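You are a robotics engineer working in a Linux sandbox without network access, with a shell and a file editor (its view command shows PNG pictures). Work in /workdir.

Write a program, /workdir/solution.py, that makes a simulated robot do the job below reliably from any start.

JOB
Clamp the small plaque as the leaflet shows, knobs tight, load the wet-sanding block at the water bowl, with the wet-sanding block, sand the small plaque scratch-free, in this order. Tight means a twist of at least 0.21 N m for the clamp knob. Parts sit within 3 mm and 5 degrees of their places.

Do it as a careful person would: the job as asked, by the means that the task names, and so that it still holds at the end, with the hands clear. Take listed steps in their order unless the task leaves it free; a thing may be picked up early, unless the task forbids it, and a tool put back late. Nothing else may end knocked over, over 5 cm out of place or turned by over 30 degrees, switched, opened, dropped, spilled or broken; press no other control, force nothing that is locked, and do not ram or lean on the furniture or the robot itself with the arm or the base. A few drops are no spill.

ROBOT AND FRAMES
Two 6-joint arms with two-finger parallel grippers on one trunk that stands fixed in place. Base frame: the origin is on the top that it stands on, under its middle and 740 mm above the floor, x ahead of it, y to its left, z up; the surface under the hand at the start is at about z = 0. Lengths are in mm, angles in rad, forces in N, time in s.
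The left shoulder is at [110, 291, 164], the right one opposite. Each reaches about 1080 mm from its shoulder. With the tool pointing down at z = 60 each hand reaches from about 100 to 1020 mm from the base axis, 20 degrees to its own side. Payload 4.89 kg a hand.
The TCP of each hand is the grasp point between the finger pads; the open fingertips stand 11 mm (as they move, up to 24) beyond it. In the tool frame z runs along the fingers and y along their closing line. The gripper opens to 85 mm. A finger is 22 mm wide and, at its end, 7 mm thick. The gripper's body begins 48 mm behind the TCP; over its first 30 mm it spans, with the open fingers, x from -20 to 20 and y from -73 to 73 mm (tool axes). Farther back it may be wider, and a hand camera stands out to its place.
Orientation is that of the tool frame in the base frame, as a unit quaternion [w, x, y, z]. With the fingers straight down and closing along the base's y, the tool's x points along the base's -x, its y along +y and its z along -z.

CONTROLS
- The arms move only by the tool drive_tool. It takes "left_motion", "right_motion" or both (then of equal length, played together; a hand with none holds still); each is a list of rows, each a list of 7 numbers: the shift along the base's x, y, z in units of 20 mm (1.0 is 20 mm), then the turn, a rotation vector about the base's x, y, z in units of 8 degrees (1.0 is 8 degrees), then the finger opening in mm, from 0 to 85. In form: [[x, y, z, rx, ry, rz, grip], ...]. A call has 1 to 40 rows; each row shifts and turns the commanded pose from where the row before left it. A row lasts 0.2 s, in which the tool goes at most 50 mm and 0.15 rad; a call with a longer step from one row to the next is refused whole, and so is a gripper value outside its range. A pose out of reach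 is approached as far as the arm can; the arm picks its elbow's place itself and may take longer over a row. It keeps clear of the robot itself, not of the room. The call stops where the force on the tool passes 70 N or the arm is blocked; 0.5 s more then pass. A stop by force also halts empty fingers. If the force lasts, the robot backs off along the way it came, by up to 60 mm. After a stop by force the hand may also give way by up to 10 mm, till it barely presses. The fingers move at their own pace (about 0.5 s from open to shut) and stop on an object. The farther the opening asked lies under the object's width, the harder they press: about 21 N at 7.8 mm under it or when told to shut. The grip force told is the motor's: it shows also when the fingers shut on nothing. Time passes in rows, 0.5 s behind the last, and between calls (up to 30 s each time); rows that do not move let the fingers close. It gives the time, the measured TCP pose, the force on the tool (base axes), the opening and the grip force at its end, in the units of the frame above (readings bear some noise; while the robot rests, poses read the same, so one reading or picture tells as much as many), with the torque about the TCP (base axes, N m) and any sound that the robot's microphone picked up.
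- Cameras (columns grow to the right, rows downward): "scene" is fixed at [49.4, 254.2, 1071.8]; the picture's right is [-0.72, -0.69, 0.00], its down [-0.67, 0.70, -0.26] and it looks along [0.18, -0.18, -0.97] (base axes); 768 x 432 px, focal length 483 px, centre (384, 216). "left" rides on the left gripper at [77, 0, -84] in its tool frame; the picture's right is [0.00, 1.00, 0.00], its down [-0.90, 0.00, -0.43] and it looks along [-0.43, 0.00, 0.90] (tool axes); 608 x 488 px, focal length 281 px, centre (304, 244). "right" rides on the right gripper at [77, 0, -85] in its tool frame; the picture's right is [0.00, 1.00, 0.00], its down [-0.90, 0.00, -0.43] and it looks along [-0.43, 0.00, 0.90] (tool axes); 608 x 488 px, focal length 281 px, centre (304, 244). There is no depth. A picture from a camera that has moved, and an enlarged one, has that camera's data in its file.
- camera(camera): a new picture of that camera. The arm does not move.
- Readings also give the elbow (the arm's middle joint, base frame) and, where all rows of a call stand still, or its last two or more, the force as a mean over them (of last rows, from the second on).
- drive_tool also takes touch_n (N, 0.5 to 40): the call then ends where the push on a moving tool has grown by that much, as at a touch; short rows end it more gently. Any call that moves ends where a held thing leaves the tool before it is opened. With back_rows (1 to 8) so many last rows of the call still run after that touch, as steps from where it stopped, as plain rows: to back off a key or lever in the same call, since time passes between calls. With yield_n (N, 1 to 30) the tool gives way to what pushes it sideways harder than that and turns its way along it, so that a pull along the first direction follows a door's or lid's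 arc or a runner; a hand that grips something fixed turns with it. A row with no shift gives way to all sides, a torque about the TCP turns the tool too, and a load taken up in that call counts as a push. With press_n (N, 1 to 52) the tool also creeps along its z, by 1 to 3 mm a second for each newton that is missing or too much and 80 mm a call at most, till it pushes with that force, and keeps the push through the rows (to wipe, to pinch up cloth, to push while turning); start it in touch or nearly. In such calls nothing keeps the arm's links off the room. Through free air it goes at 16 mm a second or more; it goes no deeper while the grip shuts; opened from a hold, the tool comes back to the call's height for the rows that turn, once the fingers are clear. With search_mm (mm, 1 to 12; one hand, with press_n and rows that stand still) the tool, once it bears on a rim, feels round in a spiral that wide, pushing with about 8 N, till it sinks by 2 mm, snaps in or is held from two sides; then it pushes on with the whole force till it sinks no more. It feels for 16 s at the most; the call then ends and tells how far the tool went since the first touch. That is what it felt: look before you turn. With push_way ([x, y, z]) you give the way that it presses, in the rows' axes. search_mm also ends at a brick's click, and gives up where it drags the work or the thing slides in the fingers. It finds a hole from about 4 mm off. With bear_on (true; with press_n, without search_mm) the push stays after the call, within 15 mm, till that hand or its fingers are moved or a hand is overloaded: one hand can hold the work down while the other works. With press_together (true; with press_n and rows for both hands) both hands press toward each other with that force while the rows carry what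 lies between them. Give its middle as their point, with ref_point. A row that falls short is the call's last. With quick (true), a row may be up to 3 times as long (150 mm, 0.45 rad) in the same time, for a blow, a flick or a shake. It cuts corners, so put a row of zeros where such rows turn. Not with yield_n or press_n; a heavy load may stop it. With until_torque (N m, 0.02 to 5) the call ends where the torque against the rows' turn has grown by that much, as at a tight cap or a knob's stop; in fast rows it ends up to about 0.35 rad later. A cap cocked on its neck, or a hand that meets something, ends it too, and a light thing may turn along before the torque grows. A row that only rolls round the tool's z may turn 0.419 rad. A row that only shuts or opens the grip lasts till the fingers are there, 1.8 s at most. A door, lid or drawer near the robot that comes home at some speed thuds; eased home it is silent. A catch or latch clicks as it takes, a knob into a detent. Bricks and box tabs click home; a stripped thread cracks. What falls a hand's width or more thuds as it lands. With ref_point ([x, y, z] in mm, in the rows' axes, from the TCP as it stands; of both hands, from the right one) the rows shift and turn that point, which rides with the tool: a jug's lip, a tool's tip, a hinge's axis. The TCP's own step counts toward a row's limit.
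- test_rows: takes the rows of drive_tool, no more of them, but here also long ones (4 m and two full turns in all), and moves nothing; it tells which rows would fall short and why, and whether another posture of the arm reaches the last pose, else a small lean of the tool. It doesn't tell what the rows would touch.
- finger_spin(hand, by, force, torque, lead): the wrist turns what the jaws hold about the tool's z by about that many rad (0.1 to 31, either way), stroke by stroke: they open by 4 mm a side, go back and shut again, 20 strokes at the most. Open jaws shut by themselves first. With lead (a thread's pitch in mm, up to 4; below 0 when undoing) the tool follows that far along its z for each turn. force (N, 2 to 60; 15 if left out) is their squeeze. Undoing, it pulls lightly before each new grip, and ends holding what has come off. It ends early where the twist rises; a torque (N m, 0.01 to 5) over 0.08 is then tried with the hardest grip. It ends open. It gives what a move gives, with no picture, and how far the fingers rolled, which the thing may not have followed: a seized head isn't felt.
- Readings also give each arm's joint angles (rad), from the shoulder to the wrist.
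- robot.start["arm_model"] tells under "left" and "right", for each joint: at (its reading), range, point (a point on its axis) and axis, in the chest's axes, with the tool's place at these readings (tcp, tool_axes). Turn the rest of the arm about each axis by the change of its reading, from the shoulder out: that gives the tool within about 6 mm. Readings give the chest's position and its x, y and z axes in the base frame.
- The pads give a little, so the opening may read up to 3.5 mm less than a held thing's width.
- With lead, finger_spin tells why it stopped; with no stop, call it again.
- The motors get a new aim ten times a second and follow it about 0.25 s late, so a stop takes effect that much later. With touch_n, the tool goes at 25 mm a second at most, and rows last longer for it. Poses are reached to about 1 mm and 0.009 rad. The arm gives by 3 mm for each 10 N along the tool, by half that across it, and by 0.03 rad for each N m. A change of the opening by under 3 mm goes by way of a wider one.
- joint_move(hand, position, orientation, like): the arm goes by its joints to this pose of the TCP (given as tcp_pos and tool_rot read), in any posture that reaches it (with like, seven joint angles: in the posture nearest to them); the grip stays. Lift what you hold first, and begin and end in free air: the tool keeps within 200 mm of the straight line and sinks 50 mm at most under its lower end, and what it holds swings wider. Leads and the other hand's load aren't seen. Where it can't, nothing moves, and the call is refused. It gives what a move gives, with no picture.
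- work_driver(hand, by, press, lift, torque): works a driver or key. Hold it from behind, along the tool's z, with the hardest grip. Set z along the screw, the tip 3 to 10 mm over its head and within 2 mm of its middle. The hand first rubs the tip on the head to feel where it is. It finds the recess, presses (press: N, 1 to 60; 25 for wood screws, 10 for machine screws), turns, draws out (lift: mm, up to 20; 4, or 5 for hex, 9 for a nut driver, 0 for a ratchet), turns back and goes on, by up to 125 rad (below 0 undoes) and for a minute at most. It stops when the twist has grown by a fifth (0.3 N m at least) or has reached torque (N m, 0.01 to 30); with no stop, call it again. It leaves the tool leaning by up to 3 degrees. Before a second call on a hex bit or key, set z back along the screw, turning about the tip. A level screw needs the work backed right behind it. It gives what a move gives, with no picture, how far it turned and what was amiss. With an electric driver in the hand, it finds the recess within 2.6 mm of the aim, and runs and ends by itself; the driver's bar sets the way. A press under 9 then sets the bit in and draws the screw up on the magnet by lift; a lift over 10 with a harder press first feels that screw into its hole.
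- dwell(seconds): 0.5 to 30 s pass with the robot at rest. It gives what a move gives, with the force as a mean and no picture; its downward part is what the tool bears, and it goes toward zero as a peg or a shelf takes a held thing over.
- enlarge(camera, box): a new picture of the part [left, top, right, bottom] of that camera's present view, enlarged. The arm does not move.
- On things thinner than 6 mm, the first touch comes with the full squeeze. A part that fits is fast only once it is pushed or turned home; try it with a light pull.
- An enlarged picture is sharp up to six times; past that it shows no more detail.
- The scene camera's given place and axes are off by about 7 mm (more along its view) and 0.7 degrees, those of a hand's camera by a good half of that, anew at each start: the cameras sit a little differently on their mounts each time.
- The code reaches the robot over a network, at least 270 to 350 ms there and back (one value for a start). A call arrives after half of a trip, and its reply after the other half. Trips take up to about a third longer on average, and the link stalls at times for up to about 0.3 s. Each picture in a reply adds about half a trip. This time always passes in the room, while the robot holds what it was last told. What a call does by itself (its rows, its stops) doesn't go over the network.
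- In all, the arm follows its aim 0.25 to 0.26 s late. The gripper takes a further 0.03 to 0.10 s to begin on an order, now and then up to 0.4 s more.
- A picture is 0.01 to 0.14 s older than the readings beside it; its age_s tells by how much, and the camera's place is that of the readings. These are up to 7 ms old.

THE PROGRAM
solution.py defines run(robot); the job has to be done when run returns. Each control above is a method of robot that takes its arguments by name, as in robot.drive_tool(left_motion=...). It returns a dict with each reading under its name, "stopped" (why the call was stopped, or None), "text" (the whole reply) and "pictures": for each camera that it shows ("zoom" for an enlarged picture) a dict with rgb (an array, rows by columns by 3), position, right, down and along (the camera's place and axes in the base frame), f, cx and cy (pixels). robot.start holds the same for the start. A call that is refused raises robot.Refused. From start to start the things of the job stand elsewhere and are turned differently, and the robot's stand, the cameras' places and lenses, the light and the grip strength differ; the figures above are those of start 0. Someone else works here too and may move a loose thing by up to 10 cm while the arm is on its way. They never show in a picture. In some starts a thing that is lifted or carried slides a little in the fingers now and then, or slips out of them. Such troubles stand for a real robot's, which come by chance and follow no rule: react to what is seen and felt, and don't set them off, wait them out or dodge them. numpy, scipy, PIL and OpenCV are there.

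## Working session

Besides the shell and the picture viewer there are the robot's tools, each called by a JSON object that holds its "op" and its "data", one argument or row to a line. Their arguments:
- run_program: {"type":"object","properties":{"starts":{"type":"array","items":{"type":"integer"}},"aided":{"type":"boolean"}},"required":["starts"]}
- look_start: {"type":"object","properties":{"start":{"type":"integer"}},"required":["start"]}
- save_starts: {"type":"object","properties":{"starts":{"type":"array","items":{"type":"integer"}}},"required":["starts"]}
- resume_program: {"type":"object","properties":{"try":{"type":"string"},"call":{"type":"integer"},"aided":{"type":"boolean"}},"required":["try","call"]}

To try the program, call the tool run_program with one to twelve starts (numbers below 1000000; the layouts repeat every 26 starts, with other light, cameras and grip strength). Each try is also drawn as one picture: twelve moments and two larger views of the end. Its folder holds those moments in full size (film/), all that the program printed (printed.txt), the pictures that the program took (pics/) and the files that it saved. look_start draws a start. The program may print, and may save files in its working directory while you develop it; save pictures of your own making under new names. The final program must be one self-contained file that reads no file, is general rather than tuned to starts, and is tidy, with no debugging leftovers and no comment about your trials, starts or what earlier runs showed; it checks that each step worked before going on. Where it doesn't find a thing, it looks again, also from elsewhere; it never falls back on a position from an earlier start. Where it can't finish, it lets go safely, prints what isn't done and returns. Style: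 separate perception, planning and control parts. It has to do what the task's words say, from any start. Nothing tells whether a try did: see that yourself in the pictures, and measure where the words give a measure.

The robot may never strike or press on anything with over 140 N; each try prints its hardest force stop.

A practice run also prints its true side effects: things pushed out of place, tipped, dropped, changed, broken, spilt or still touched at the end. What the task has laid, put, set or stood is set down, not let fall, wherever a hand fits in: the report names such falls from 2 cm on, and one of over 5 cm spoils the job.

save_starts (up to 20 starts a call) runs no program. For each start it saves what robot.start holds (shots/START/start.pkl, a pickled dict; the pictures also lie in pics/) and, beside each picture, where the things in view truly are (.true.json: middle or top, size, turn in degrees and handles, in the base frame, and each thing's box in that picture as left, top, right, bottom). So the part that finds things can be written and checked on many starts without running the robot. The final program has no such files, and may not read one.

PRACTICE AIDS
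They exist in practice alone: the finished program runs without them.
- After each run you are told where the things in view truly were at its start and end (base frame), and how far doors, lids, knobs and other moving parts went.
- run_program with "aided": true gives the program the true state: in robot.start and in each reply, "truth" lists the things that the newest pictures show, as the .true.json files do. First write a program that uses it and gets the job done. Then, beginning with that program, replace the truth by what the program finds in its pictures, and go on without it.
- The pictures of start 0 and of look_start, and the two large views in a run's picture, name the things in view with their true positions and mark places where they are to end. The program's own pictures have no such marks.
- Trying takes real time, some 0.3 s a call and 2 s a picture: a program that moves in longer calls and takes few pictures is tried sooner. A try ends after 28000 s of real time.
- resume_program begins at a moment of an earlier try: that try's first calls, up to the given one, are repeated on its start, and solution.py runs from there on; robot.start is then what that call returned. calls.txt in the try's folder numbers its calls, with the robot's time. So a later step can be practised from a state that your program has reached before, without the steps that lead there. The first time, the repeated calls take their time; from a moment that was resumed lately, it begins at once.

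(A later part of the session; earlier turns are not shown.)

```bash
cd /workdir && cat src/c_arm.py src/d_route.py src/g_job.py
```

```text
# ----------------------------------------------------------------------------
# Planning
# ----------------------------------------------------------------------------

HAND = {"right": 1.0, "left": -1.0}
ARM_FOOT = {"right": np.array([60.0, -420.0, 0.0]), "left": np.array([60.0, 420.0, 0.0])}
SHOULDER_HEIGHT, UPPER_ARM, FOREARM = 164.0, 425.0, 392.0
WRIST_OFFSET, WRIST_LINK, TOOL_LENGTH = 134.0, 100.0, 242.0

# Spheres (x, y, z, radius) that cover the scene camera's pole between the arms.
POLE = np.array([[0, 0, 0, 50], [0, 0, 45, 28]] + [[-0.27 * z, 0, 65 + z, 19] for z in range(0, 800, 25)], float)
# The robot itself keeps the line between its fingers, as if they were wide open, out of spheres round these feet.
FINGER_LINE = np.array([[0, y, 0, 0] for y in (-45, 0, 45)], float)
FEET = np.array([[0, 0, 20, 73]] + [[x, y, 70, 113] for x, y, _ in ARM_FOOT.values()])


def fingertip_reach(opening):
    """How far the fingertips stand beyond the TCP."""
    return float(np.interp(opening, [0, 32, 52, 70, 85], [23.9, 23.3, 20.7, 16.3, 11.0]))


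def gripper_spheres(opening):
    """Rows of x, y, z, radius in the tool frame that cover the wrist's end, gripper and camera."""
    tip, half = fingertip_reach(opening), opening / 2
    rows = [[0, 0, -z, 40] for z in (262, 222, 182, 142, 110)] + [[0, 0, -80, 30], [45, 0, -115, 20]]
    rows += [[80, y, -97, 19] for y in (-30, 0, 30)]
    for s in (-1, 1):
        rows += [[0, s * (35 + 0.2 * opening), -63, 22], [0, s * (half + 10), tip - 45, 16],
                 [0, s * (half + 4), tip - 25, 12]]
        rows += [[x, s * (half + 3), tip - 6, 6] for x in (-6, 6)]
    return np.array(rows, float)


class ArmShape:
    """One arm at several tool poses: joint room and spheres (poses x spheres x 4)."""

    def __init__(self, side, poses, opening=85.0, load=None):
        poses = np.asarray(poses).reshape(-1, 4, 4)
        s, foot = HAND[side], ARM_FOOT[side]
        along = poses[:, :3, 2]
        wrist = poses[:, :3, 3] - TOOL_LENGTH * along - foot
        radius = np.hypot(wrist[:, 0], wrist[:, 1])
        self.azimuth = (np.arctan2(wrist[:, 1], wrist[:, 0])
                        - np.arcsin(s * WRIST_OFFSET / np.maximum(radius, WRIST_OFFSET)))
        out = np.stack([np.cos(self.azimuth), np.sin(self.azimuth), 0 * radius], -1)
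        across = np.cross(UP, out)
        link = unit(np.cross(along, across))
        knee = wrist - WRIST_LINK * link
        ahead, above = (knee * out).sum(-1), knee[:, 2] - SHOULDER_HEIGHT
        span = np.hypot(ahead, above)
        bend = np.arccos(np.clip((span ** 2 - UPPER_ARM ** 2 - FOREARM ** 2) / (2 * UPPER_ARM * FOREARM), -1, 1))
        lift = np.arctan2(ahead, above) - np.arctan2(FOREARM * np.sin(bend), UPPER_ARM + FOREARM * np.cos(bend))
        self.roll = np.arctan2((poses[:, :3, 0] * np.cross(along, link)).sum(-1),
                               -(poses[:, :3, 0] * link).sum(-1))
        self.joint_room = np.min([radius - WRIST_OFFSET - 8, UPPER_ARM + FOREARM - 8 - span, span - 155,
                                  200 * (lift + 1.6), 200 * (deg(171) - np.abs(self.roll))], axis=0)

        inward = s * across
        shoulder = foot + SHOULDER_HEIGHT * UP + 0 * out
        elbow = shoulder + UPPER_ARM * (np.sin(lift)[:, None] * out + np.cos(lift)[:, None] * UP)
        knee = knee + foot

        def chain(start, end, count, size):
            centres = start[:, None] + (end - start)[:, None] * np.linspace(0, 1, count)[:, None]
            return np.concatenate([centres, np.full((len(poses), count, 1), float(size))], -1)

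        def carried(rows):
            centres = np.einsum("nij,kj->nki", poses[:, :3, :3], rows[:, :3]) + poses[:, None, :3, 3]
            return np.concatenate([centres, np.broadcast_to(rows[:, 3:], (len(poses), len(rows), 1))], -1)

        self.trunk = np.concatenate([
            chain(shoulder - 164 * UP, shoulder - 160 * UP, 1, 76),
            chain(shoulder - 110 * UP, shoulder + 20 * UP, 4, 60),
            chain(shoulder + 50 * inward, shoulder + 158 * inward, 4, 60),
            chain(shoulder + 138 * inward, elbow + 138 * inward, 10, 50)], 1)
        self.forearm = np.concatenate([
            chain(elbow + 27 * inward, elbow + 147 * inward, 4, 57),
            chain(elbow + 7 * inward, knee - 127 * inward, 10, 40),
            chain(knee - 150 * inward, knee - 50 * inward, 4, 42)], 1)
        hand = gripper_spheres(opening)
        self.hand = np.concatenate([chain(knee - 10 * link, knee + 60 * link, 3, 40), carried(hand)], 1)
        self.finger_line = carried(FINGER_LINE)
        self.load = carried(np.zeros((0, 4)) if load is None else load)
        self.all = np.concatenate([self.trunk, self.forearm, self.hand, self.load], 1)


def sphere_gap(a, b):
    """The least gap between two sets of spheres; leading axes broadcast."""
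    apart = np.linalg.norm(a[..., :, None, :3] - b[..., None, :, :3], axis=-1)
    return (apart - a[..., :, None, 3] - b[..., None, :, 3]).min((-1, -2))


def gripper_bodies(opening):
    """Convex bodies (their corners, in the tool frame) that a hand's own camera sees of its gripper."""
    tip, half = fingertip_reach(opening), opening / 2
    knuckle = 40 + 0.42 * opening

    def slab(*levels):
        return np.array([(x, y, z) for z, depth, span in levels for x in (-depth, depth) for y in span])

    bodies = [slab((-52, 21, (-knuckle, knuckle)), (-75, 40, (-knuckle, knuckle)))]
    finger = slab((tip + 1, 12, (half - 1, half + 8)), (tip - 38, 13, (half - 1, half + 14)))
    links = slab((tip - 33, 15, (half - 2, half + 23)), (-50, 21, (8, knuckle)))
    return bodies + [body * [1, s, 1] for body in (finger, links) for s in (-1, 1)]


@dataclass
class Room:
    """What is known of the surroundings."""
    wall: float
    leaflet: Leaflet
    cloth: np.ndarray = field(default_factory=lambda: np.zeros((0, 2)))    # the places that it covers
    things: list = field(default_factory=list)
    tried: list = field(default_factory=list)    # side and pose of each grasp and drag that was attempted

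    def tries_at(self, side, pose):
        return sum(s == side and distance(p, pose) < 10 and angle(p, pose) < 0.15 for s, p in self.tried)

    def pinches_cloth(self, tool, opening):
        tips = [(x, y * opening, fingertip_reach(opening)) for x in (-8, 8) for y in (-0.55, -0.4, 0.4, 0.55)]
        return (np.linalg.norm(apply(tool, tips)[:, None, :2] - self.cloth, axis=-1) < 6).any()

    def levels(self, place):
        """The heights at which something may rest near a place."""
        near = [t for t in self.things if t.distance([*place[:2], t.middle[2]]) < (65 if t.kind is BOWL else 10)]
        return [0.0] + [BOWL_FLOOR if t.kind is BOWL else t.pose[2, 3] + t.kind.size[2] for t in near]

    def fixture_gap(self, spheres):
        """The gap to the side wall and the leaflet, for each pose."""
        gap = np.minimum(self.wall - spheres[..., 1], self.leaflet.distance(spheres[..., :3]))
        return (gap - spheres[..., 3]).min(-1)

    def thing_gap(self, spheres, ignore=()):
        """The gap to the things on the table, for each pose."""
        gaps = [(thing.distance(spheres[..., :3]) - spheres[..., 3]).min(-1)
                for thing in self.things if thing not in ignore]
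        return np.min(gaps, axis=0) if gaps else np.full(spheres.shape[:-2], np.inf)


@dataclass
class Mover:
    """An arm as it is about to move: what it carries and what it has to keep clear of."""
    side: str
    room: Room
    opening: float = 85.0
    load: np.ndarray = None
    other: np.ndarray = None
    ignore: tuple = ()

    def shape(self, poses):
        return ArmShape(self.side, poses, self.opening, self.load)

    def margins(self, poses):
        """Spare room at each pose (poses x kinds of limit); below zero it is too tight."""
        arm = self.shape(poses)
        tool = np.concatenate([arm.hand, arm.load], 1)
        moving = np.concatenate([arm.trunk[:, 5:], arm.forearm, tool], 1)
        return np.stack([
            arm.joint_room,
            sphere_gap(tool, arm.trunk) - 12,
            sphere_gap(moving, POLE) - 2,
            sphere_gap(moving, self.other) - 15,
            self.room.fixture_gap(moving) - 10,
            self.room.thing_gap(tool, self.ignore) - 2,
            np.where(arm.hand[..., 3] > 12, arm.hand[..., 2] - arm.hand[..., 3], np.inf).min(-1) - 4,
            sphere_gap(arm.finger_line, FEET)], -1)

    def margin(self, poses):
        return float(self.margins(poses).min())

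    def glide(self, start, goal, bow=0.0, stride=32.0):
        """Poses from start to goal: straight, or with bow 1 on an arc round the arm's foot."""
        foot = ARM_FOOT[self.side]
        ends = self.shape([start, goal])
        yaws, tilts = zip(*map(yaw_and_tilt, (start, goal)))
        joints_way = np.diff(ends.roll + ends.azimuth)[0]
        spin = joints_way + wrap(yaws[1] - yaws[0] - joints_way)
        a, b = start[:3, 3] - foot, goal[:3, 3] - foot
        bearing, radius = np.arctan2([a[1], b[1]], [a[0], b[0]]), np.hypot([a[0], b[0]], [a[1], b[1]])
        length = np.linalg.norm(b - a)
        if bow:
            length = np.linalg.norm([radius.max() * np.ptp(bearing), np.ptp(radius), b[2] - a[2]])
        count = int(np.ceil(max(length / stride, (abs(spin) + np.linalg.norm(tilts[1] - tilts[0])) / 0.13, 1)))
        poses = []
        for t in np.arange(1, count + 1) / count:
            place = a + t * (b - a)
            heading = np.interp(t, [0, 1], bearing)
            arc = np.interp(t, [0, 1], radius) * np.array([np.cos(heading), np.sin(heading)])
            place[:2] += bow * (arc - place[:2])
            tilt = tilts[0] + t * (tilts[1] - tilts[0])
            poses.append(flat(*(foot + place), yaws[0] + t * spin) @ turn(*tilt) @ DOWN)
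        return poses

    def routes(self, start, goal, tries=60):
        """Clear ways from start to goal, the plainest first."""
        allowed = np.minimum(self.margins([start, goal]).min(0) - 3, 0)
        for vias, bow in itertools.islice(self.detours(start, goal), tries):
            stops = [start, *vias, goal]
            if vias and (self.margins(vias) < allowed).any():
                continue
            path = [pose for a, b in zip(stops, stops[1:]) for pose in self.glide(a, b, bow)]
            if (self.margins(path) >= allowed).all():
                yield path

    @staticmethod
    def detours(start, goal):
        """Stops on the way and the bow between them, for ever wider ways round."""
        def placed(orientation, place):
            pose = orientation.copy()
            pose[:3, 3] = place
            return pose

        a, b = start[:3, 3], goal[:3, 3]
        top = max(a[2], b[2])
        level = [placed(start, [*a[:2], top]), placed(goal, [*b[:2], top])]
        for vias in ([], level, [placed(goal, a)], [placed(start, b)]):
            yield from ((vias, 0.0), (vias, 1.0))
        chance = np.random.default_rng(0)
        for spread in itertools.count(60, 6):
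            middle = (a + b) / 2 + [*chance.uniform(-spread, spread, 2), 0]
            middle[2] = top + chance.choice([0, 1]) * chance.uniform(0, spread)
            ends = [[start], [goal], [start, goal]][chance.integers(3)]
            yield [placed(end, middle) for end in ends], float(chance.integers(2))


def yaw_and_tilt(pose):
    """Split a tool's orientation into a turn about the vertical and a tilt that rides with it."""
    z, w = Rotation.from_matrix((pose @ DOWN)[:3, :3]).as_quat()[2:]
    yaw = wrap(2 * np.arctan2(z, w))
    return yaw, Rotation.from_matrix((turn(z=-yaw) @ pose @ DOWN)[:3, :3]).as_rotvec()


# ----------------------------------------------------------------------------
# The job
# ----------------------------------------------------------------------------

KNOB_TORQUE = 0.3
SANDING_FORCE = 10.0
JAW_PULL = 2.5    # takes up a jaw's play on its stud; two jaws that sit inwards leave the plaque no room


@contextlib.contextmanager
def reported(doing):
    """Tell of a setback and carry on."""
    try:
        yield
    except Setback as setback:
        print(f"Setback while {doing}: {setback}.")


class Job:
    """The steps of the job in their order, and the ways of handling things that they share."""
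    TRIES = 10

    def __init__(self, robot):
        self.cell = Cell(robot)
        self.room = self.cell.room
        self.steps = [
            ("look over the table", self.cell.explore),
            ("measure the jig", self.cell.calibrate),
            ("fit the first jaw", lambda: self.fit_jaw(0)),
            ("fit the second jaw", lambda: self.fit_jaw(np.pi)),
            ("tighten the first knob", lambda: self.fit_knob(0)),
            ("tighten the second knob", lambda: self.fit_knob(np.pi)),
            ("measure the place between the jaws", self.cell.measure_pocket),
            ("lay the plaque between the jaws", self.fit_plaque),
            ("wet the block and sand the plaque", self.sand),
            ("put the block back", self.return_block)]

    def run(self):
        try:
            while self.steps:
                self.persist(*self.steps[0])
                del self.steps[0]
        except Exception as failure:
            print(f"Stopped: {failure}. Not done: {'; '.join(name for name, _ in self.steps)}.")
        self.recover()

    def persist(self, name, step):
        """Do a step, and after a setback tidy up and do it again."""
        for _ in range(self.TRIES):
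            try:
                return step()
            except Setback as setback:
                print(f"Setback ({name}): {setback}.")
                self.recover()
        raise Failure(f"could not {name}")

    def recover(self):
        """Leave both hands empty and clear of the things. What they held will be looked for anew."""
        for arm in self.cell.arms.values():
            thing = arm.thing
            with reported("setting down"):
                if arm.holding:
                    self.put_aside(arm)
            with reported("letting go"):
                if arm.thing:
                    arm.let_go()
            with reported("drawing back"):
                self.rise(arm)
            if thing:
                self.cell.lose(thing)

    @staticmethod
    def rise(arm):
        """Draw a hand straight up to where it is clear of all things."""
        lowest = arm.thing.kind.lowest(arm.pose @ arm.hold) if arm.thing else arm.pose[2, 3] - 45
        if lowest < CARRY_HEIGHT - 3:
            arm.move(raised(arm.pose, CARRY_HEIGHT - lowest))

    def fetch(self, kind, stages):
        """Take a loose thing of a kind in a way that suits the stages it is to go through. Gives the arm."""
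        for _ in range(10):
            things = self.cell.loose(kind)
            things = [thing for thing in things if thing.home is not None] or things
            plan = best_plan(self.room, self.cell.views, things, stages)
            if plan is None:
                self.cell.lose(things[0])
                raise Setback(f"no hand can get at the {kind.name}")
            arm = self.cell.arms[plan.side]
            if plan.dragging:
                self.drag(arm, plan)
            elif self.take(arm, plan):
                if plan.attitude is None:
                    return arm
                self.put_down(arm, [plan.place])
                self.cell.lose(plan.thing)
        raise Setback(f"the {kind.name} could not be taken")

    def drag(self, arm, plan):
        """Set the shut fingers on a thing and draw it over the table, if the arm can follow that way."""
        start, _, above, end = plan.poses
        self.room.tried += [(arm.side, start), (arm.side, plan.place)]
        self.cell.make_way(arm, plan.poses)
        arm.set_grip(0)
        self.cell.travel(arm, above)
        if not arm.can_follow(line(above, start, 12) + line(start, end, 12)):
            return
        arm.settle(raised(start, 20), 1.5)
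        if arm.feel(raised(start, -30), 2):
            arm.press(4, line(arm.pose, end @ inv(start) @ arm.pose, 4))
        self.rise(arm)
        plan.thing.pose, plan.thing.fumbles = plan.place, 0
        self.cell.lose(plan.thing)

    def take(self, arm, plan):
        """Grip and lift a thing. Gives False if it does not lie as planned or cannot be reached that way."""
        thing = plan.thing
        thing.fumbles += 1
        self.room.tried.append((arm.side, thing.pose @ plan.grasp))
        self.cell.make_way(arm, plan.poses)
        arm.set_grip(opening_for(thing.kind, plan.grasp))
        self.cell.travel(arm, drawn_back(thing.pose @ plan.grasp, LOOK_HEIGHT))
        if self.cell.confirm(arm, thing) > 15:
            return False
        goal = thing.pose @ plan.grasp
        roomy = empty_mover(arm.side, self.room, thing, plan.grasp).margin([goal, drawn_back(goal, 45)]) >= -1
        if not (roomy and arm.can_follow(line(arm.pose, goal, 12))):
            return False
        arm.settle(drawn_back(goal, 45), 1.5)
        short = distance(arm.pose, goal) + 1 if arm.feel(goal, 6) else 0
        if short > 5 or self.cell.confirm(arm, thing) > 4:
            self.rise(arm)
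            return False
        arm.settle(drawn_back(thing.pose @ plan.grasp, short), 1.0)
        arm.set_grip(0)
        arm.thing, arm.hold = thing, centred(thing.kind, inv(arm.pose) @ thing.pose)
        if thing.home is None:
            thing.home = thing.pose
        if not arm.holding:
            raise Setback(f"the fingers did not close on the {thing.kind.name}")
        self.rise(arm)
        thing.fumbles = 0
        return True

    def bring(self, arm, stage):
        """Carry the held thing over the best of a stage's choices, and look how it is held. Gives that choice."""
        grasp = inv(arm.hold)
        cost, choice, poses = best_choice(self.room, arm.side, arm.thing, grasp, stage, arm.pose)
        if not np.isfinite(cost):
            raise Setback(f"the {arm.thing.kind.name} cannot be brought to its place as it is held")
        if self.cell.mover(arm).margins(poses)[:, 3].min() < 0:
            self.cell.make_way(arm, poses)
        self.cell.travel(arm, poses[-1])
        self.cell.check_hold(arm)
        return choice

    @staticmethod
    def touch_down(arm, place, above, tolerance):
        """Lower the held thing from a height over a place till it bears. Tells whether that is at about the place."""
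        goal = place @ inv(arm.hold)
        arm.settle(raised(goal, above))
        for _ in range(2):
            arm.feel(raised(goal, -12), 3)
            if abs(arm.pose[2, 3] - goal[2, 3]) < tolerance:
                return True
        return False

    def put_down(self, arm, places):
        """Set the held thing down at the handiest of some places."""
        place = self.bring(arm, [[place] for place in places])[0]
        if not self.touch_down(arm, place, 55, 10):
            raise Setback(f"something is in the way of the {arm.thing.kind.name}")
        arm.let_go().pose = place
        self.rise(arm)

    def put_aside(self, arm):
        """Set the held thing down where it first lay, or else on a free spot, or else right below."""
        thing = arm.thing
        spare = free_spots(self.room, self.cell.views, thing, arm.pose[:3, 3])
        for places in itertools.chain([[thing.home]], itertools.islice(spare, 6)):
            try:
                self.rise(arm)
                return self.put_down(arm, places)
            except Setback:
                if not arm.holding:
                    raise
        arm.feel(raised(arm.pose, -250), 3)

    def insert(self, arm, seat, above, force, tolerance):
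        """Feel the held part onto its stud, from a height at which it is still free."""
        for search in (3, 4, 5):
            self.touch_down(arm, seat, above, np.inf)
            for _ in range(2):
                arm.press(force, search_mm=search)
                if (arm.pose @ arm.hold)[2, 3] - seat[2, 3] < tolerance:
                    return
            self.rise(arm)
            self.cell.check_hold(arm)
        raise Setback(f"the {arm.thing.kind.name} does not go into its place")

    def lay_in(self, arm, seat, tilted):
        """Set the plaque's heel down, slide it home into that jaw and lower the other end."""
        if not self.touch_down(arm, tilted, 22, 8):
            raise Setback("the plaque's heel does not come down between the jaws")
        level = arm.pose[2, 3] + 1
        for _ in range(4):
            arm.feel(seat @ shift(-12, 0, level - arm.pose[2, 3]) @ inv(seat) @ arm.pose, 4, 1.0)
            if (inv(seat @ HEEL) @ arm.pose @ arm.hold @ HEEL)[0, 3] < 2.5:
                break
        arm.press(5, [pose @ inv(arm.hold) for pose in bedding_path(seat, arm.pose @ arm.hold)])

    @staticmethod
    def release_at(arm, place):
        """Slide a part that has come to rest towards a place, as far as its play allows, and let go of it."""
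        goal = place @ inv(arm.hold)
        arm.move(raised(goal, arm.pose[2, 3] - goal[2, 3]))
        arm.let_go()

    def verify(self, arm, thing, seat):
        """Draw back from a fitted part and look that it sits in its place."""
        arm.move(raised(arm.pose, LOOK_HEIGHT))
        views = [self.cell.look(arm), *self.cell.look_across(arm, seat)]
        fit = fit_pose(views, thing.kind, seat, UNROLLED)
        x, y, z = (inv(seat) @ fit.pose)[:3, 3]
        if not fit.good or np.hypot(x, y) > 2.7 or z > 3.5 or angle(fit.pose, seat) > deg(5):
            self.cell.lose(thing)
            raise Setback(f"the {thing.kind.name} does not sit in its place")
        thing.pose, thing.loose = seat, False

    def fit_jaw(self, end):
        """Put a jaw over the stud and the pin at one end of the jig, and draw it outwards to make room."""
        stage = jaw_seats(self.cell.jig, end)
        arm = self.fetch(JAW, [stage])
        jaw, seat = arm.thing, self.bring(arm, stage)[0]
        self.insert(arm, seat, STUD.size[2] + 6 - seat[2, 3], 8, 4)
        self.release_at(arm, seat @ shift(JAW_PULL))
        self.verify(arm, jaw, seat)

    def fit_knob(self, end):
        """Screw a knob down till it is tight. One that jams or runs free is taken off again."""
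        stage = knob_seats(self.cell.jig, end)
        arm = self.fetch(KNOB, [stage])
        knob, seat = arm.thing, self.bring(arm, stage)[0]
        self.insert(arm, raised(seat, THREAD_LENGTH), 16, 6, 3)
        arm.let_go()
        arm.settle(spinning_pose(seat, arm.pose))
        stopped, rolled = arm.spin(1, torque=KNOB_TORQUE)
        if "rose to the torque" not in stopped or rolled < 0.7 * THREAD_ANGLE:
            arm.spin(-1)
            arm.thing = knob
            if arm.holding:
                arm.set_grip(0)
            raise Setback("the knob did not run down its thread till tight")
        knob.pose, knob.loose = seat, False
        self.rise(arm)

    def fit_plaque(self):
        stage = plaque_seats(self.cell.pocket)
        arm = self.fetch(PLAQUE, [stage])
        plaque, (seat, tilted) = arm.thing, self.bring(arm, stage)
        self.lay_in(arm, seat, tilted)
        centre = nearest_twin(PLAQUE, raised(self.cell.jig, JIG.high), seat)
        self.release_at(arm, centre)
        self.verify(arm, plaque, centre)

    def sand(self):
        """Wet the block, rub it over the whole plaque, set it down and look that no haze is left."""
        bowl = self.cell.loose(BOWL)[0]
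        stage = sanding_poses(self.cell.pocket)
        arm = self.fetch(BLOCK, [dips(bowl.pose), stage])
        self.wet(arm, bowl)
        middle = self.bring(arm, stage)[0]
        if not self.touch_down(arm, middle, 15, 7):
            raise Setback("the block does not meet the plaque's top")
        arm.press(SANDING_FORCE, sanding_path(self.cell.pocket, arm.pose, 2))
        self.rise(arm)
        self.put_aside(arm)
        views = self.cell.look_over_jig()
        if not views or haze_share(views, self.cell.pocket) > 0.01:
            raise Setback("the plaque does not look clear all over")

    def wet(self, arm, bowl):
        """Dip the held block to the bowl's floor."""
        for _ in range(3):
            dip = self.bring(arm, dips(bowl.pose))[0]
            if self.cell.confirm(arm, bowl) < 15:
                break
        if not self.touch_down(arm, dip, 55, 8):
            raise Setback("the block does not meet the bowl's floor")
        self.cell.link.call("dwell", seconds=2)
        self.rise(arm)

    def return_block(self):
        """Bring the block back to where it lay, unless it is there already."""
        block = self.cell.loose(BLOCK)[0]
        if distance(block.pose, block.home) > 15 or angle(block.pose, block.home) > deg(12):
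            self.put_down(self.fetch(BLOCK, [[[block.home]]]), [block.home])


def run(robot):
    Job(robot).run()
```

```bash
cd /workdir && cat src/e_plan.py
```

```text
CARRY_HEIGHT = 72.0    # of a carried thing's underside: over the studs, the bowl and all else on the table
LOOK_HEIGHT = 90.0     # of the hand over its grasp while it looks
HEEL = shift(-PLAQUE.size[0] / 2)    # the lower edge of the plaque's end that goes in first
HEEL_TILT = deg(8)
STROKE, SIDESTEP = 47.0, 9.0    # of the block from the plaque's middle, along and across it
FINGERTIP_HEIGHT = {JAW: 1.8, KNOB: 7.7, PLAQUE: 4.0, BLOCK: 17.0}
PLACES = {JAW: (JAW_HOLE,), KNOB: (0,), PLAQUE: (0, 18, -18), BLOCK: (0,)}    # of the grasp along a thing
SHIFTING_PLACES = {JAW: (0, 15, -15, 30, -30), KNOB: (0,), PLAQUE: (0, 20, -20, 40, -40), BLOCK: (0,)}
SHIFTING_LEANS = (0, 12, -12, 24, -24, 34, -34)                                # of the tool, in degrees
DRAGGING_LEANS = (0, 15, -15, 30, -30, 45, -45)
LEANS = {JAW: (0, 12, -12, 22, -22), KNOB: (0,), PLAQUE: SHIFTING_LEANS[:5], BLOCK: SHIFTING_LEANS}
QUARTER_COST = 8.0     # of each quarter turn by which a fallen thing still has to be righted


def other_side(side):
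    return SIDES[1 - SIDES.index(side)]


@functools.cache
def column(side):
    """The spheres of an arm that stay where they are, however it moves."""
    return ArmShape(side, flat(*ARM_FOOT[side][:2] + [400, 0], 300) @ DOWN).trunk[0, :5]


def load_spheres(kind, hold):
    """Spheres in the tool frame that cover a held thing."""
    length, width, height = kind.size
    radius = min(height, width) / 2
    centres = [(x, y, height / 2) for x in np.linspace(-1, 1, 5) * (length / 2 - radius)
               for y in (radius - width / 2, width / 2 - radius)]
    return np.column_stack([apply(hold, centres), np.full(len(centres), radius)])


def drawn_back(tool, by):
    """A tool pose drawn back upwards, along the planes of its fingers."""
    return shift(*(by * unit(UP - tool[2, 1] * tool[:3, 1]))) @ tool


def grip_width(kind, grasp):
    """The width of a thing between the fingers, for a tool pose in the thing's frame."""
    return kind.size[int(np.abs(grasp[:3, 1]).argmax())] - 1.0


def opening_for(kind, grasp):
    return min(grip_width(kind, grasp) + 19, 85.0)


@dataclass
class Plan:
    """How one arm takes a thing and where it goes with it."""
    thing: Thing
    grasp: np.ndarray             # the tool's pose in the thing's frame
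    cost: float
    attitude: np.ndarray = None   # in which the thing is set down again, if it is only being shifted
    side: str = None
    poses: list = None            # the tool's poses on the way
    place: np.ndarray = None      # where the thing goes first
    dragging: bool = False        # the shut fingers draw it along by its top


def working_grasps(thing):
    """The grasps that suit an upright thing's work. A jaw is held at the hole that goes over the stud."""
    kind = thing.kind
    for place, yaw, lean in itertools.product(PLACES[kind], range(0, 360, 30 if kind.round else 180), LEANS[kind]):
        height = FINGERTIP_HEIGHT[kind] + 11 * abs(np.sin(deg(lean)))
        tips = flat(place, 0, height, deg(yaw)) @ turn(y=deg(lean)) @ DOWN
        grasp = tips @ shift(z=-fingertip_reach(grip_width(kind, tips)))
        yield Plan(thing, grasp, (lean / 24) ** 2 + (place != PLACES[kind][0]))


def rightings(thing):
    """Lines along which the fingers can close on a thing as it lies, each with a direction that can end up on top.

    Both are in the thing's frame. A thing is turned by a quarter at most; one that is upside down takes two goes.
    """
    kind, up = thing.kind, thing.pose[2, :3]
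    lines = list(np.eye(3))
    if kind.round:
        lines = prism(circle(1, 12), 0, 0)[:6] if abs(up[2]) > 0.96 else [unit(np.cross(up, UP)), UP]
    for across in lines:
        if abs(across @ up) < 0.75 and np.abs(across) @ kind.size < 70:
            tops = [UP, -UP, np.cross(across, UP), np.cross(UP, across)]
            if across[2] == 1:
                tops = [unit(up * [1, 1, 0])] if kind.round else [*np.eye(3)[:2], *-np.eye(3)[:2]]
            for top in tops:
                if top @ up > -0.3 and top[2] > up[2] - 0.3:
                    yield from ((across, top), (-across, top))


def shifting_grasps(thing):
    """The grasps by which a thing can be set down elsewhere, and on the way be brought nearer to upright."""
    kind = thing.kind
    for (across, top), lean in itertools.product(rightings(thing), SHIFTING_LEANS):
        slope = across @ thing.pose[2, :3]
        ups = np.array([unit(thing.pose[2, :3] - slope * across), top])
        along = apply(turn(*(across * deg(lean))), -unit(ups.sum(0)))
        leans = np.arccos(np.clip(-ups @ along, -1, 1))
        if leans.max() > deg(58):
            continue
        floors = ((kind.hull - kind.middle) @ ups.T).min(0)
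        heights = np.maximum(floors + 2 + 11 * np.sin(leans) + 8 * abs(slope), -6)
        tips = kind.middle + np.linalg.lstsq(ups, heights, rcond=0.2)[0]
        for place in SHIFTING_PLACES[kind]:
            grasp = np.eye(4)
            grasp[:3] = np.column_stack([np.cross(across, along), across, along, tips + [place, 0, 0]])
            cost = (lean / 24) ** 2 + abs(place) / 18 + (slope / 0.4) ** 2 + QUARTER_COST * (1 - top[2])
            yield Plan(thing, grasp @ shift(z=-fingertip_reach(grip_width(kind, grasp))), cost, kind.resting(top))


def centred(kind, hold):
    """A thing's pose in the tool frame once the closing fingers have centred it and turned it square."""
    across = hold[:3, np.abs(hold[1, :3]).argmax()]
    across = across * np.sign(across[1])
    if kind.round and abs(hold[1, 2]) < 0.7:
        across = unit([0, 1, 0] - hold[1, 2] * hold[:3, 2])
    middle = apply(hold, kind.middle)
    return shift(middle[0], 0, middle[2]) @ turn(*np.cross(across, [0, 1, 0])) @ shift(*-middle) @ hold


def carried(kind, pose):
    """A pose lifted to where things are carried."""
    return raised(pose, max(CARRY_HEIGHT - kind.lowest(pose), 40.0))


def strain(margins):
    """The costs of sets of poses from their margins (sets x poses x limits): they grow as room gets scarce."""
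    least = margins.min(1)
    want = np.clip(1 - least / [40, 20, 25, 35, 30, 8, 10, 12], 0, None)
    return np.where(least.min(1) < 0, np.inf, want ** 2 @ [2, 2, 4, 14, 2, 2, 2, 6])


def empty_mover(side, room, thing, grasp):
    """An arm about to take a thing, with the other arm out of its way."""
    off_table = thing.pose[2, 3] > 3 if thing.upright else thing.kind.lowest(thing.pose) > 3
    ignore = [t for t in room.things if t is thing or off_table and t.kind is JIG]
    return Mover(side, room, opening_for(thing.kind, grasp), None, column(other_side(side)), ignore)


def picks(room, plans):
    """Those of some plans for which a hand can get at the thing, with that hand, the best first."""
    found = []
    for side, plan in itertools.product(SIDES, plans):
        poses = [drawn_back(plan.thing.pose @ plan.grasp, by) for by in (0, LOOK_HEIGHT / 2, LOOK_HEIGHT)]
        cost = plan.cost + 0.3 * (side == "left") + 2 * room.tries_at(side, poses[0])
        mover = empty_mover(side, room, plan.thing, plan.grasp)
        cost += strain(mover.margins(poses)[None])[0]
        if np.isfinite(cost) and not room.pinches_cloth(poses[0], mover.opening):
            found.append(replace(plan, side=side, poses=poses, cost=cost))
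    return sorted(found, key=lambda plan: plan.cost)


def best_choice(room, side, thing, grasp, stage, before):
    """The best of a stage's choices for a held thing: its cost, the choice itself and the tool's poses for it.

    A stage is a list of choices; a choice is a list of the thing's poses, the main one first.
    """
    kind = thing.kind
    on_jig = kind.lowest(stage[0][0]) > 10
    loaded = Mover(side, room, grip_width(kind, grasp), load_spheres(kind, inv(grasp)), column(other_side(side)),
                   [t for t in room.things if t is thing or on_jig and not t.loose])
    ways = [[pose @ grasp for pose in (*choice, carried(kind, choice[0]))] for choice in stage]
    costs = strain(loaded.margins(ways).reshape(len(ways), len(ways[0]), -1))
    costs += [0.1 * angle(way[0], before) for way in ways]
    best = int(costs.argmin())
    return costs[best], stage[best], ways[best]


def extended(room, plan, stage):
    """A plan with a further stage."""
    cost, choice, poses = best_choice(room, plan.side, plan.thing, plan.grasp, stage, plan.poses[-1])
    return replace(plan, cost=plan.cost + cost, poses=plan.poses + poses,
                   place=choice[0] if plan.place is None else plan.place)


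def transfer_plans(room, thing, stages):
    """The ways to take a thing through stages in one go, the best first."""
    plans = picks(room, list(working_grasps(thing))) if thing.upright else []
    for stage in stages:
        plans = [plan for plan in (extended(room, plan, stage) for plan in plans) if np.isfinite(plan.cost)]
    return sorted(plans, key=lambda plan: plan.cost)


def free_spots(room, views, thing, near):
    """Places on the bare table, well apart, with room for a thing and the fingers, the nearest to near first.

    Each is given as poses turned all ways.
    """
    half = thing.kind.size[0] / 2 + 12
    places = np.array([(x, y, 10.0) for x in range(100, 560, 20) for y in range(-340, int(room.wall), 20)])
    discs = np.column_stack([places, np.full(len(places), max(half + 8, 62))])[:, None]
    clear = np.min([room.thing_gap(discs, (thing,)), room.fixture_gap(discs),
                    sphere_gap(discs, np.concatenate([POLE, *map(column, SIDES)])) - 30], axis=0) > 0
    given = []
    for place in sorted(places[clear, :2], key=lambda place: np.hypot(*(place - near[:2]))):
        if all(np.hypot(*(place - other)) > 55 for other in given) and bare_table(views, flat(*place), 0.8 * half):
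            given.append(place)
            yield [flat(*place, 0, deg(yaw)) for yaw in range(0, 360, 45)]


def outlook(room, thing, pose, stages=None):
    """The cost of the next move with a thing, were it to lie in a pose: through stages, or else just of lifting it."""
    moved = Thing(thing.kind, pose)
    later = replace(room, things=[moved if t is thing else t for t in room.things])
    direct = stages and moved.upright
    plans = transfer_plans(later, moved, stages) if direct else picks(later, list(shifting_grasps(moved)))
    return plans[0].cost if plans else np.inf


def workable(room, plans, most):
    """The cheapest of those plans that leave the other arm a place to wait in."""
    def leaves_room(plan):
        idle = Mover(other_side(plan.side), room, other=column(plan.side))
        return parking_poses(idle, resting_poses(idle.side)[0], ArmShape(plan.side, plan.poses).all.reshape(-1, 4))

    plans = sorted((plan for plan in plans if np.isfinite(plan.cost)), key=lambda plan: plan.cost)
    return list(itertools.islice(filter(leaves_room, plans[:40]), most))


def relay_plans(room, views, thing, stages):
    """The ways to set a thing down somewhere else, from where it is easier to go on."""
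    lifts = picks(room, list(shifting_grasps(thing)))
    lifts = [plan for side in SIDES for plan in [plan for plan in lifts if plan.side == side][:8]]
    plans = []
    for spots in itertools.islice(free_spots(room, views, thing, thing.middle), 12 * bool(lifts)):
        moves = [extended(room, plan, [[spot @ plan.attitude]]) for plan in lifts for spot in spots]
        plans += [replace(plan, cost=plan.cost + 1 + outlook(room, thing, plan.place, stages))
                  for plan in workable(room, moves, 4)]
        plans = [plan for plan in plans if np.isfinite(plan.cost)]
        if len(plans) >= 20:
            break
    return plans


def clear_drags(room, thing):
    """Poses to which a thing can be slid over the table without running into anything."""
    body, fixed = load_spheres(thing.kind, thing.pose), np.concatenate([POLE, *map(column, SIDES)])
    under = [t for t in room.things if t is thing or t.kind is JIG and t.distance(thing.middle * [1, 1, 0]) < 0]
    for way in np.concatenate([circle(length, 12) for length in (35, 80)]):
        spheres = body + np.linspace(0, 1, 8)[:, None, None] * [*way, 0, 0]
        gaps = np.array([room.thing_gap(spheres, under), room.fixture_gap(spheres), sphere_gap(spheres, fixed)])
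        nears_edge = way[0] < -1 and thing.middle[0] + way[0] < 40
        if (gaps >= np.minimum(gaps[:, :1] - 0.5, 4)).all() and not nears_edge:
            yield shift(*way) @ thing.pose


def touches(room, thing, side):
    """The best tool poses, with their costs, in which the shut fingers of a hand rest on a thing's top."""
    corners = thing.corners() - thing.middle
    spots = [np.zeros(2)] + [0.6 * corners[(corners[:, :2] @ way).argmax(), :2] for way in circle(1, 8)]
    tools, costs = [], []
    for spot, yaw, lean in itertools.product(np.unique(spots, axis=0), range(0, 360, 30), DRAGGING_LEANS):
        tips = flat(*(thing.middle + [*spot, corners[:, 2].max()]), deg(yaw)) @ turn(y=deg(lean)) @ DOWN
        tools.append(tips @ shift(z=-fingertip_reach(0)))
        costs.append((lean / 30) ** 2 + np.linalg.norm(spot) / 20 + 4 * room.tries_at(side, tools[-1]))
    ways = [[raised(tool, by) for by in (0, LOOK_HEIGHT / 2, LOOK_HEIGHT)] for tool in tools]
    costs += strain(dragger(side, room, thing).margins(ways).reshape(len(ways), 3, -1))
    return [(ways[k], costs[k]) for k in costs.argsort()[:30]]


def dragger(side, room, thing):
    return Mover(side, room, 0.0, None, column(other_side(side)), (thing,))


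def drag_plans(room, thing):
    """The best way, if there is any, to draw a thing that cannot be gripped where it lies to where it can."""
    places = [(place, min(outlook(room, thing, place), 25) - distance(place, thing.pose) / 80)
              for place in clear_drags(room, thing)]
    plans = []
    for side in SIDES:
        for (way, cost), (place, ahead) in itertools.product(touches(room, thing, side), places):
            grasp = inv(thing.pose) @ way[0]
            cost += ahead + 2 * room.tries_at(side, place)
            cost += strain(dragger(side, room, thing).margins([place @ grasp])[None])[0]
            plans.append(Plan(thing, grasp, cost, None, side, [*way, place @ grasp], place, True))
    return workable(room, plans, 1)


def best_plan(room, views, things, stages):
    """The best way to get one of some things through stages, or towards that; None if there is none."""
    plans = [plan for thing in things for plan in workable(room, transfer_plans(room, thing, stages), 1)]
    if all(plan.cost > 5 for plan in plans):
        plans += [plan for thing in things for plan in relay_plans(room, views, thing, stages)]
    if all(plan.thing.fumbles >= 5 for plan in plans):
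        plans = [plan for thing in things for plan in drag_plans(room, thing)] or plans
    return min(plans, key=lambda plan: plan.cost + distance(plan.thing.pose, plan.place) / 400, default=None)


@functools.cache
def resting_poses(side):
    """Poses all round an arm's foot, high over the table, in which it can wait."""
    foot, poses = ARM_FOOT[side], []
    azimuths, reaches, heights = range(-45, 106, 15), (70, 130, 200, 300, 400), (340, 440, 560, 680)
    for azimuth, ahead, height in itertools.product(azimuths, reaches, heights):
        heading = -HAND[side] * deg(azimuth)
        poses.append(flat(*foot[:2], height, heading) @ shift(ahead, HAND[side] * WRIST_OFFSET) @ DOWN)
    return np.array(poses)


def parking_poses(idle, now, spheres):
    """Poses in which an idle arm keeps out of the spheres, the best first. It may be where it is now."""
    poses = np.concatenate([[now], resting_poses(idle.side)])
    own = idle.margins(poses)[:, [0, 1, 2, 4]].min(1)
    body = idle.shape(poses).all[:, 5:]
    gap = np.array([sphere_gap(each, spheres) if spare >= 0 else -np.inf for each, spare in zip(body, own)])
    way = np.linalg.norm(poses[:, :3, 3] - now[:3, 3], axis=1)
    merit = np.minimum(gap, 60) + np.minimum(own, 20) - 0.02 * way - 0.02 * poses[:, 2, 3] + 8 * (way == 0)
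    return [poses[k] for k in np.argsort(-merit) if gap[k] > 15]


def vantage(side, room, place, height, yaw):
    """A pose with the tool down, as nearly over a place as the arm can be; None if there is none."""
    offsets = sorted(itertools.product(range(-150, 151, 30), repeat=2), key=np.linalg.norm)
    poses = [flat(place[0] + x, place[1] + y, height, yaw) @ DOWN for x, y in offsets if np.hypot(x, y) <= height / 2]
    roomy = Mover(side, room, other=column(other_side(side))).margins(poses).min(1) >= 8
    return poses[roomy.argmax()] if roomy.any() else None


def overviews(wall, slant):
    """Side, place, height and yaw of views that together show the whole table."""
    middle = wall - 520
    views = [("left", 330, wall - 200, 0), ("left", 330, wall - 200, 165), ("right", 330, middle, 0),
             ("right", 300, middle - 130, 0), ("right", 330, middle - 180, 170), ("right", 330, middle + 20, 170),
             ("right", 160, middle - 20, 90)]
    return [(side, (x, y), 380, deg(yaw + slant)) for side, x, y, yaw in views]


def closer_views(wall, near):
    """The like for a search that begins near a place and goes on over the whole table."""
    places = [near] + sorted(itertools.product((160, 400), np.arange(wall - 140, wall - 900, -180)),
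                             key=lambda place: np.hypot(*(place - near)))
    for place, yaw in itertools.product(places, (0, 150, 260)):
        yield ("right" if place[1] < 380 else "left"), place, 260, deg(yaw)


def views_round(place):
    """The like for slanting views of a place from all sides."""
    for side, yaw in itertools.product(SIDES[::1 if place[1] < 380 else -1], deg([0, 120, 240, 180, 60, 300])):
        yield side, apply(flat(*place, yaw), [-65, 0, 0])[:2], 120, yaw


def calibration_views(side, jig):
    """The like for views of the jig's pad from all round, from near and far, and from beside it."""
    for height, yaw, aside in ((130, 0, 80), (130, 0, -80), (220, 60, 0), (130, 120, 0), (200, 180, 100),
                               (200, 180, -100), (130, 260, 0)):
        yield side, apply(flat(*jig[:3, 3], deg(yaw)), [0, aside, 0])[:2], height, deg(yaw)


def jaw_seats(jig, end):
    """A jaw's seat at one end of the jig (0 or pi), with its fork inwards."""
    return [[jig @ turn(z=end) @ shift(STUD_AT - JAW_HOLE, 0, JIG.size[2])]]


def knob_seats(jig, end):
    """Each choice holds the turns that the hand makes while it spins the knob."""
    seat = jig @ turn(z=end) @ shift(STUD_AT, 0, JIG.size[2] + JAW.size[2])
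    return [[seat @ turn(z=deg(yaw + more)) for more in (0, -50, 50)] for yaw in range(0, 360, 30)]


def spinning_pose(seat, tool):
    """The pose nearest to a tool's in which the fingers are round a knob that rests on the top of its thread."""
    height = THREAD_LENGTH + FINGERTIP_HEIGHT[KNOB] + fingertip_reach(KNOB.size[0])
    return raised(flat(*seat[:3, 3], yaw_and_tilt(tool)[0]), height) @ DOWN


def pocket_between(jaws):
    """The frame on the jig's pad in the middle between two jaws' forks, x from one to the other."""
    one, two = (apply(jaw.pose, [JAW_FORK, 0, 0]) for jaw in jaws)
    return flat(*(one + two)[:2] / 2, JIG.high, np.arctan2(one[1] - two[1], one[0] - two[0]))


def plaque_seats(pocket):
    """Each choice holds the seat, and the plaque tilted so that its heel can be set down inside the jaws."""
    seats = [pocket, pocket @ turn(z=np.pi)]
    return [[seat, seat @ HEEL @ shift(6) @ turn(y=-HEEL_TILT) @ inv(HEEL)] for seat in seats]


def bedding_path(seat, now):
    """The plaque's poses as it is levelled with its heel pushed home, and is rocked sideways till it drops in."""
    home = seat @ shift(*(inv(seat) @ now @ HEEL)[:3, 3] - [3.2, 0, 0]) @ inv(HEEL)
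    rocking = [home @ shift(y=2.5 * np.sin(phase)) for phase in np.linspace(0, 2 * np.pi, 16)]
    return line(now, home, 1.0) + rocking + line(home, home @ shift(2.2), 0.7)


def dips(bowl):
    """The block on the bowl's floor, turned all ways."""
    return [[flat(*bowl[:2, 3], BOWL_FLOOR, deg(yaw))] for yaw in range(0, 360, 20)]


def sanding_poses(plaque):
    """The block in the middle of the plaque and at the corners of its strokes, lengthwise or crosswise."""
    top = raised(plaque, PLAQUE.high)
    corners = [(0, 0), (STROKE, SIDESTEP), (STROKE, -SIDESTEP), (-STROKE, SIDESTEP), (-STROKE, -SIDESTEP)]
    return [[top @ flat(x, y, 0, deg(yaw)) for x, y in corners] for yaw in range(0, 360, 90)]


def sanding_path(plaque, middle, laps):
    """The tool's poses as the block goes up and down the plaque, from its middle and back to it."""
    lap = [(STROKE, SIDESTEP), (-STROKE, SIDESTEP), (-STROKE, -SIDESTEP), (STROKE, -SIDESTEP),
           (-STROKE, 0), (STROKE, 0)]
    stops = [plaque @ shift(x, y) @ inv(plaque) @ middle for x, y in [(0, 0), *laps * lap, (0, 0)]]
    return [pose for a, b in zip(stops, stops[1:]) for pose in line(a, b, 10)]
```

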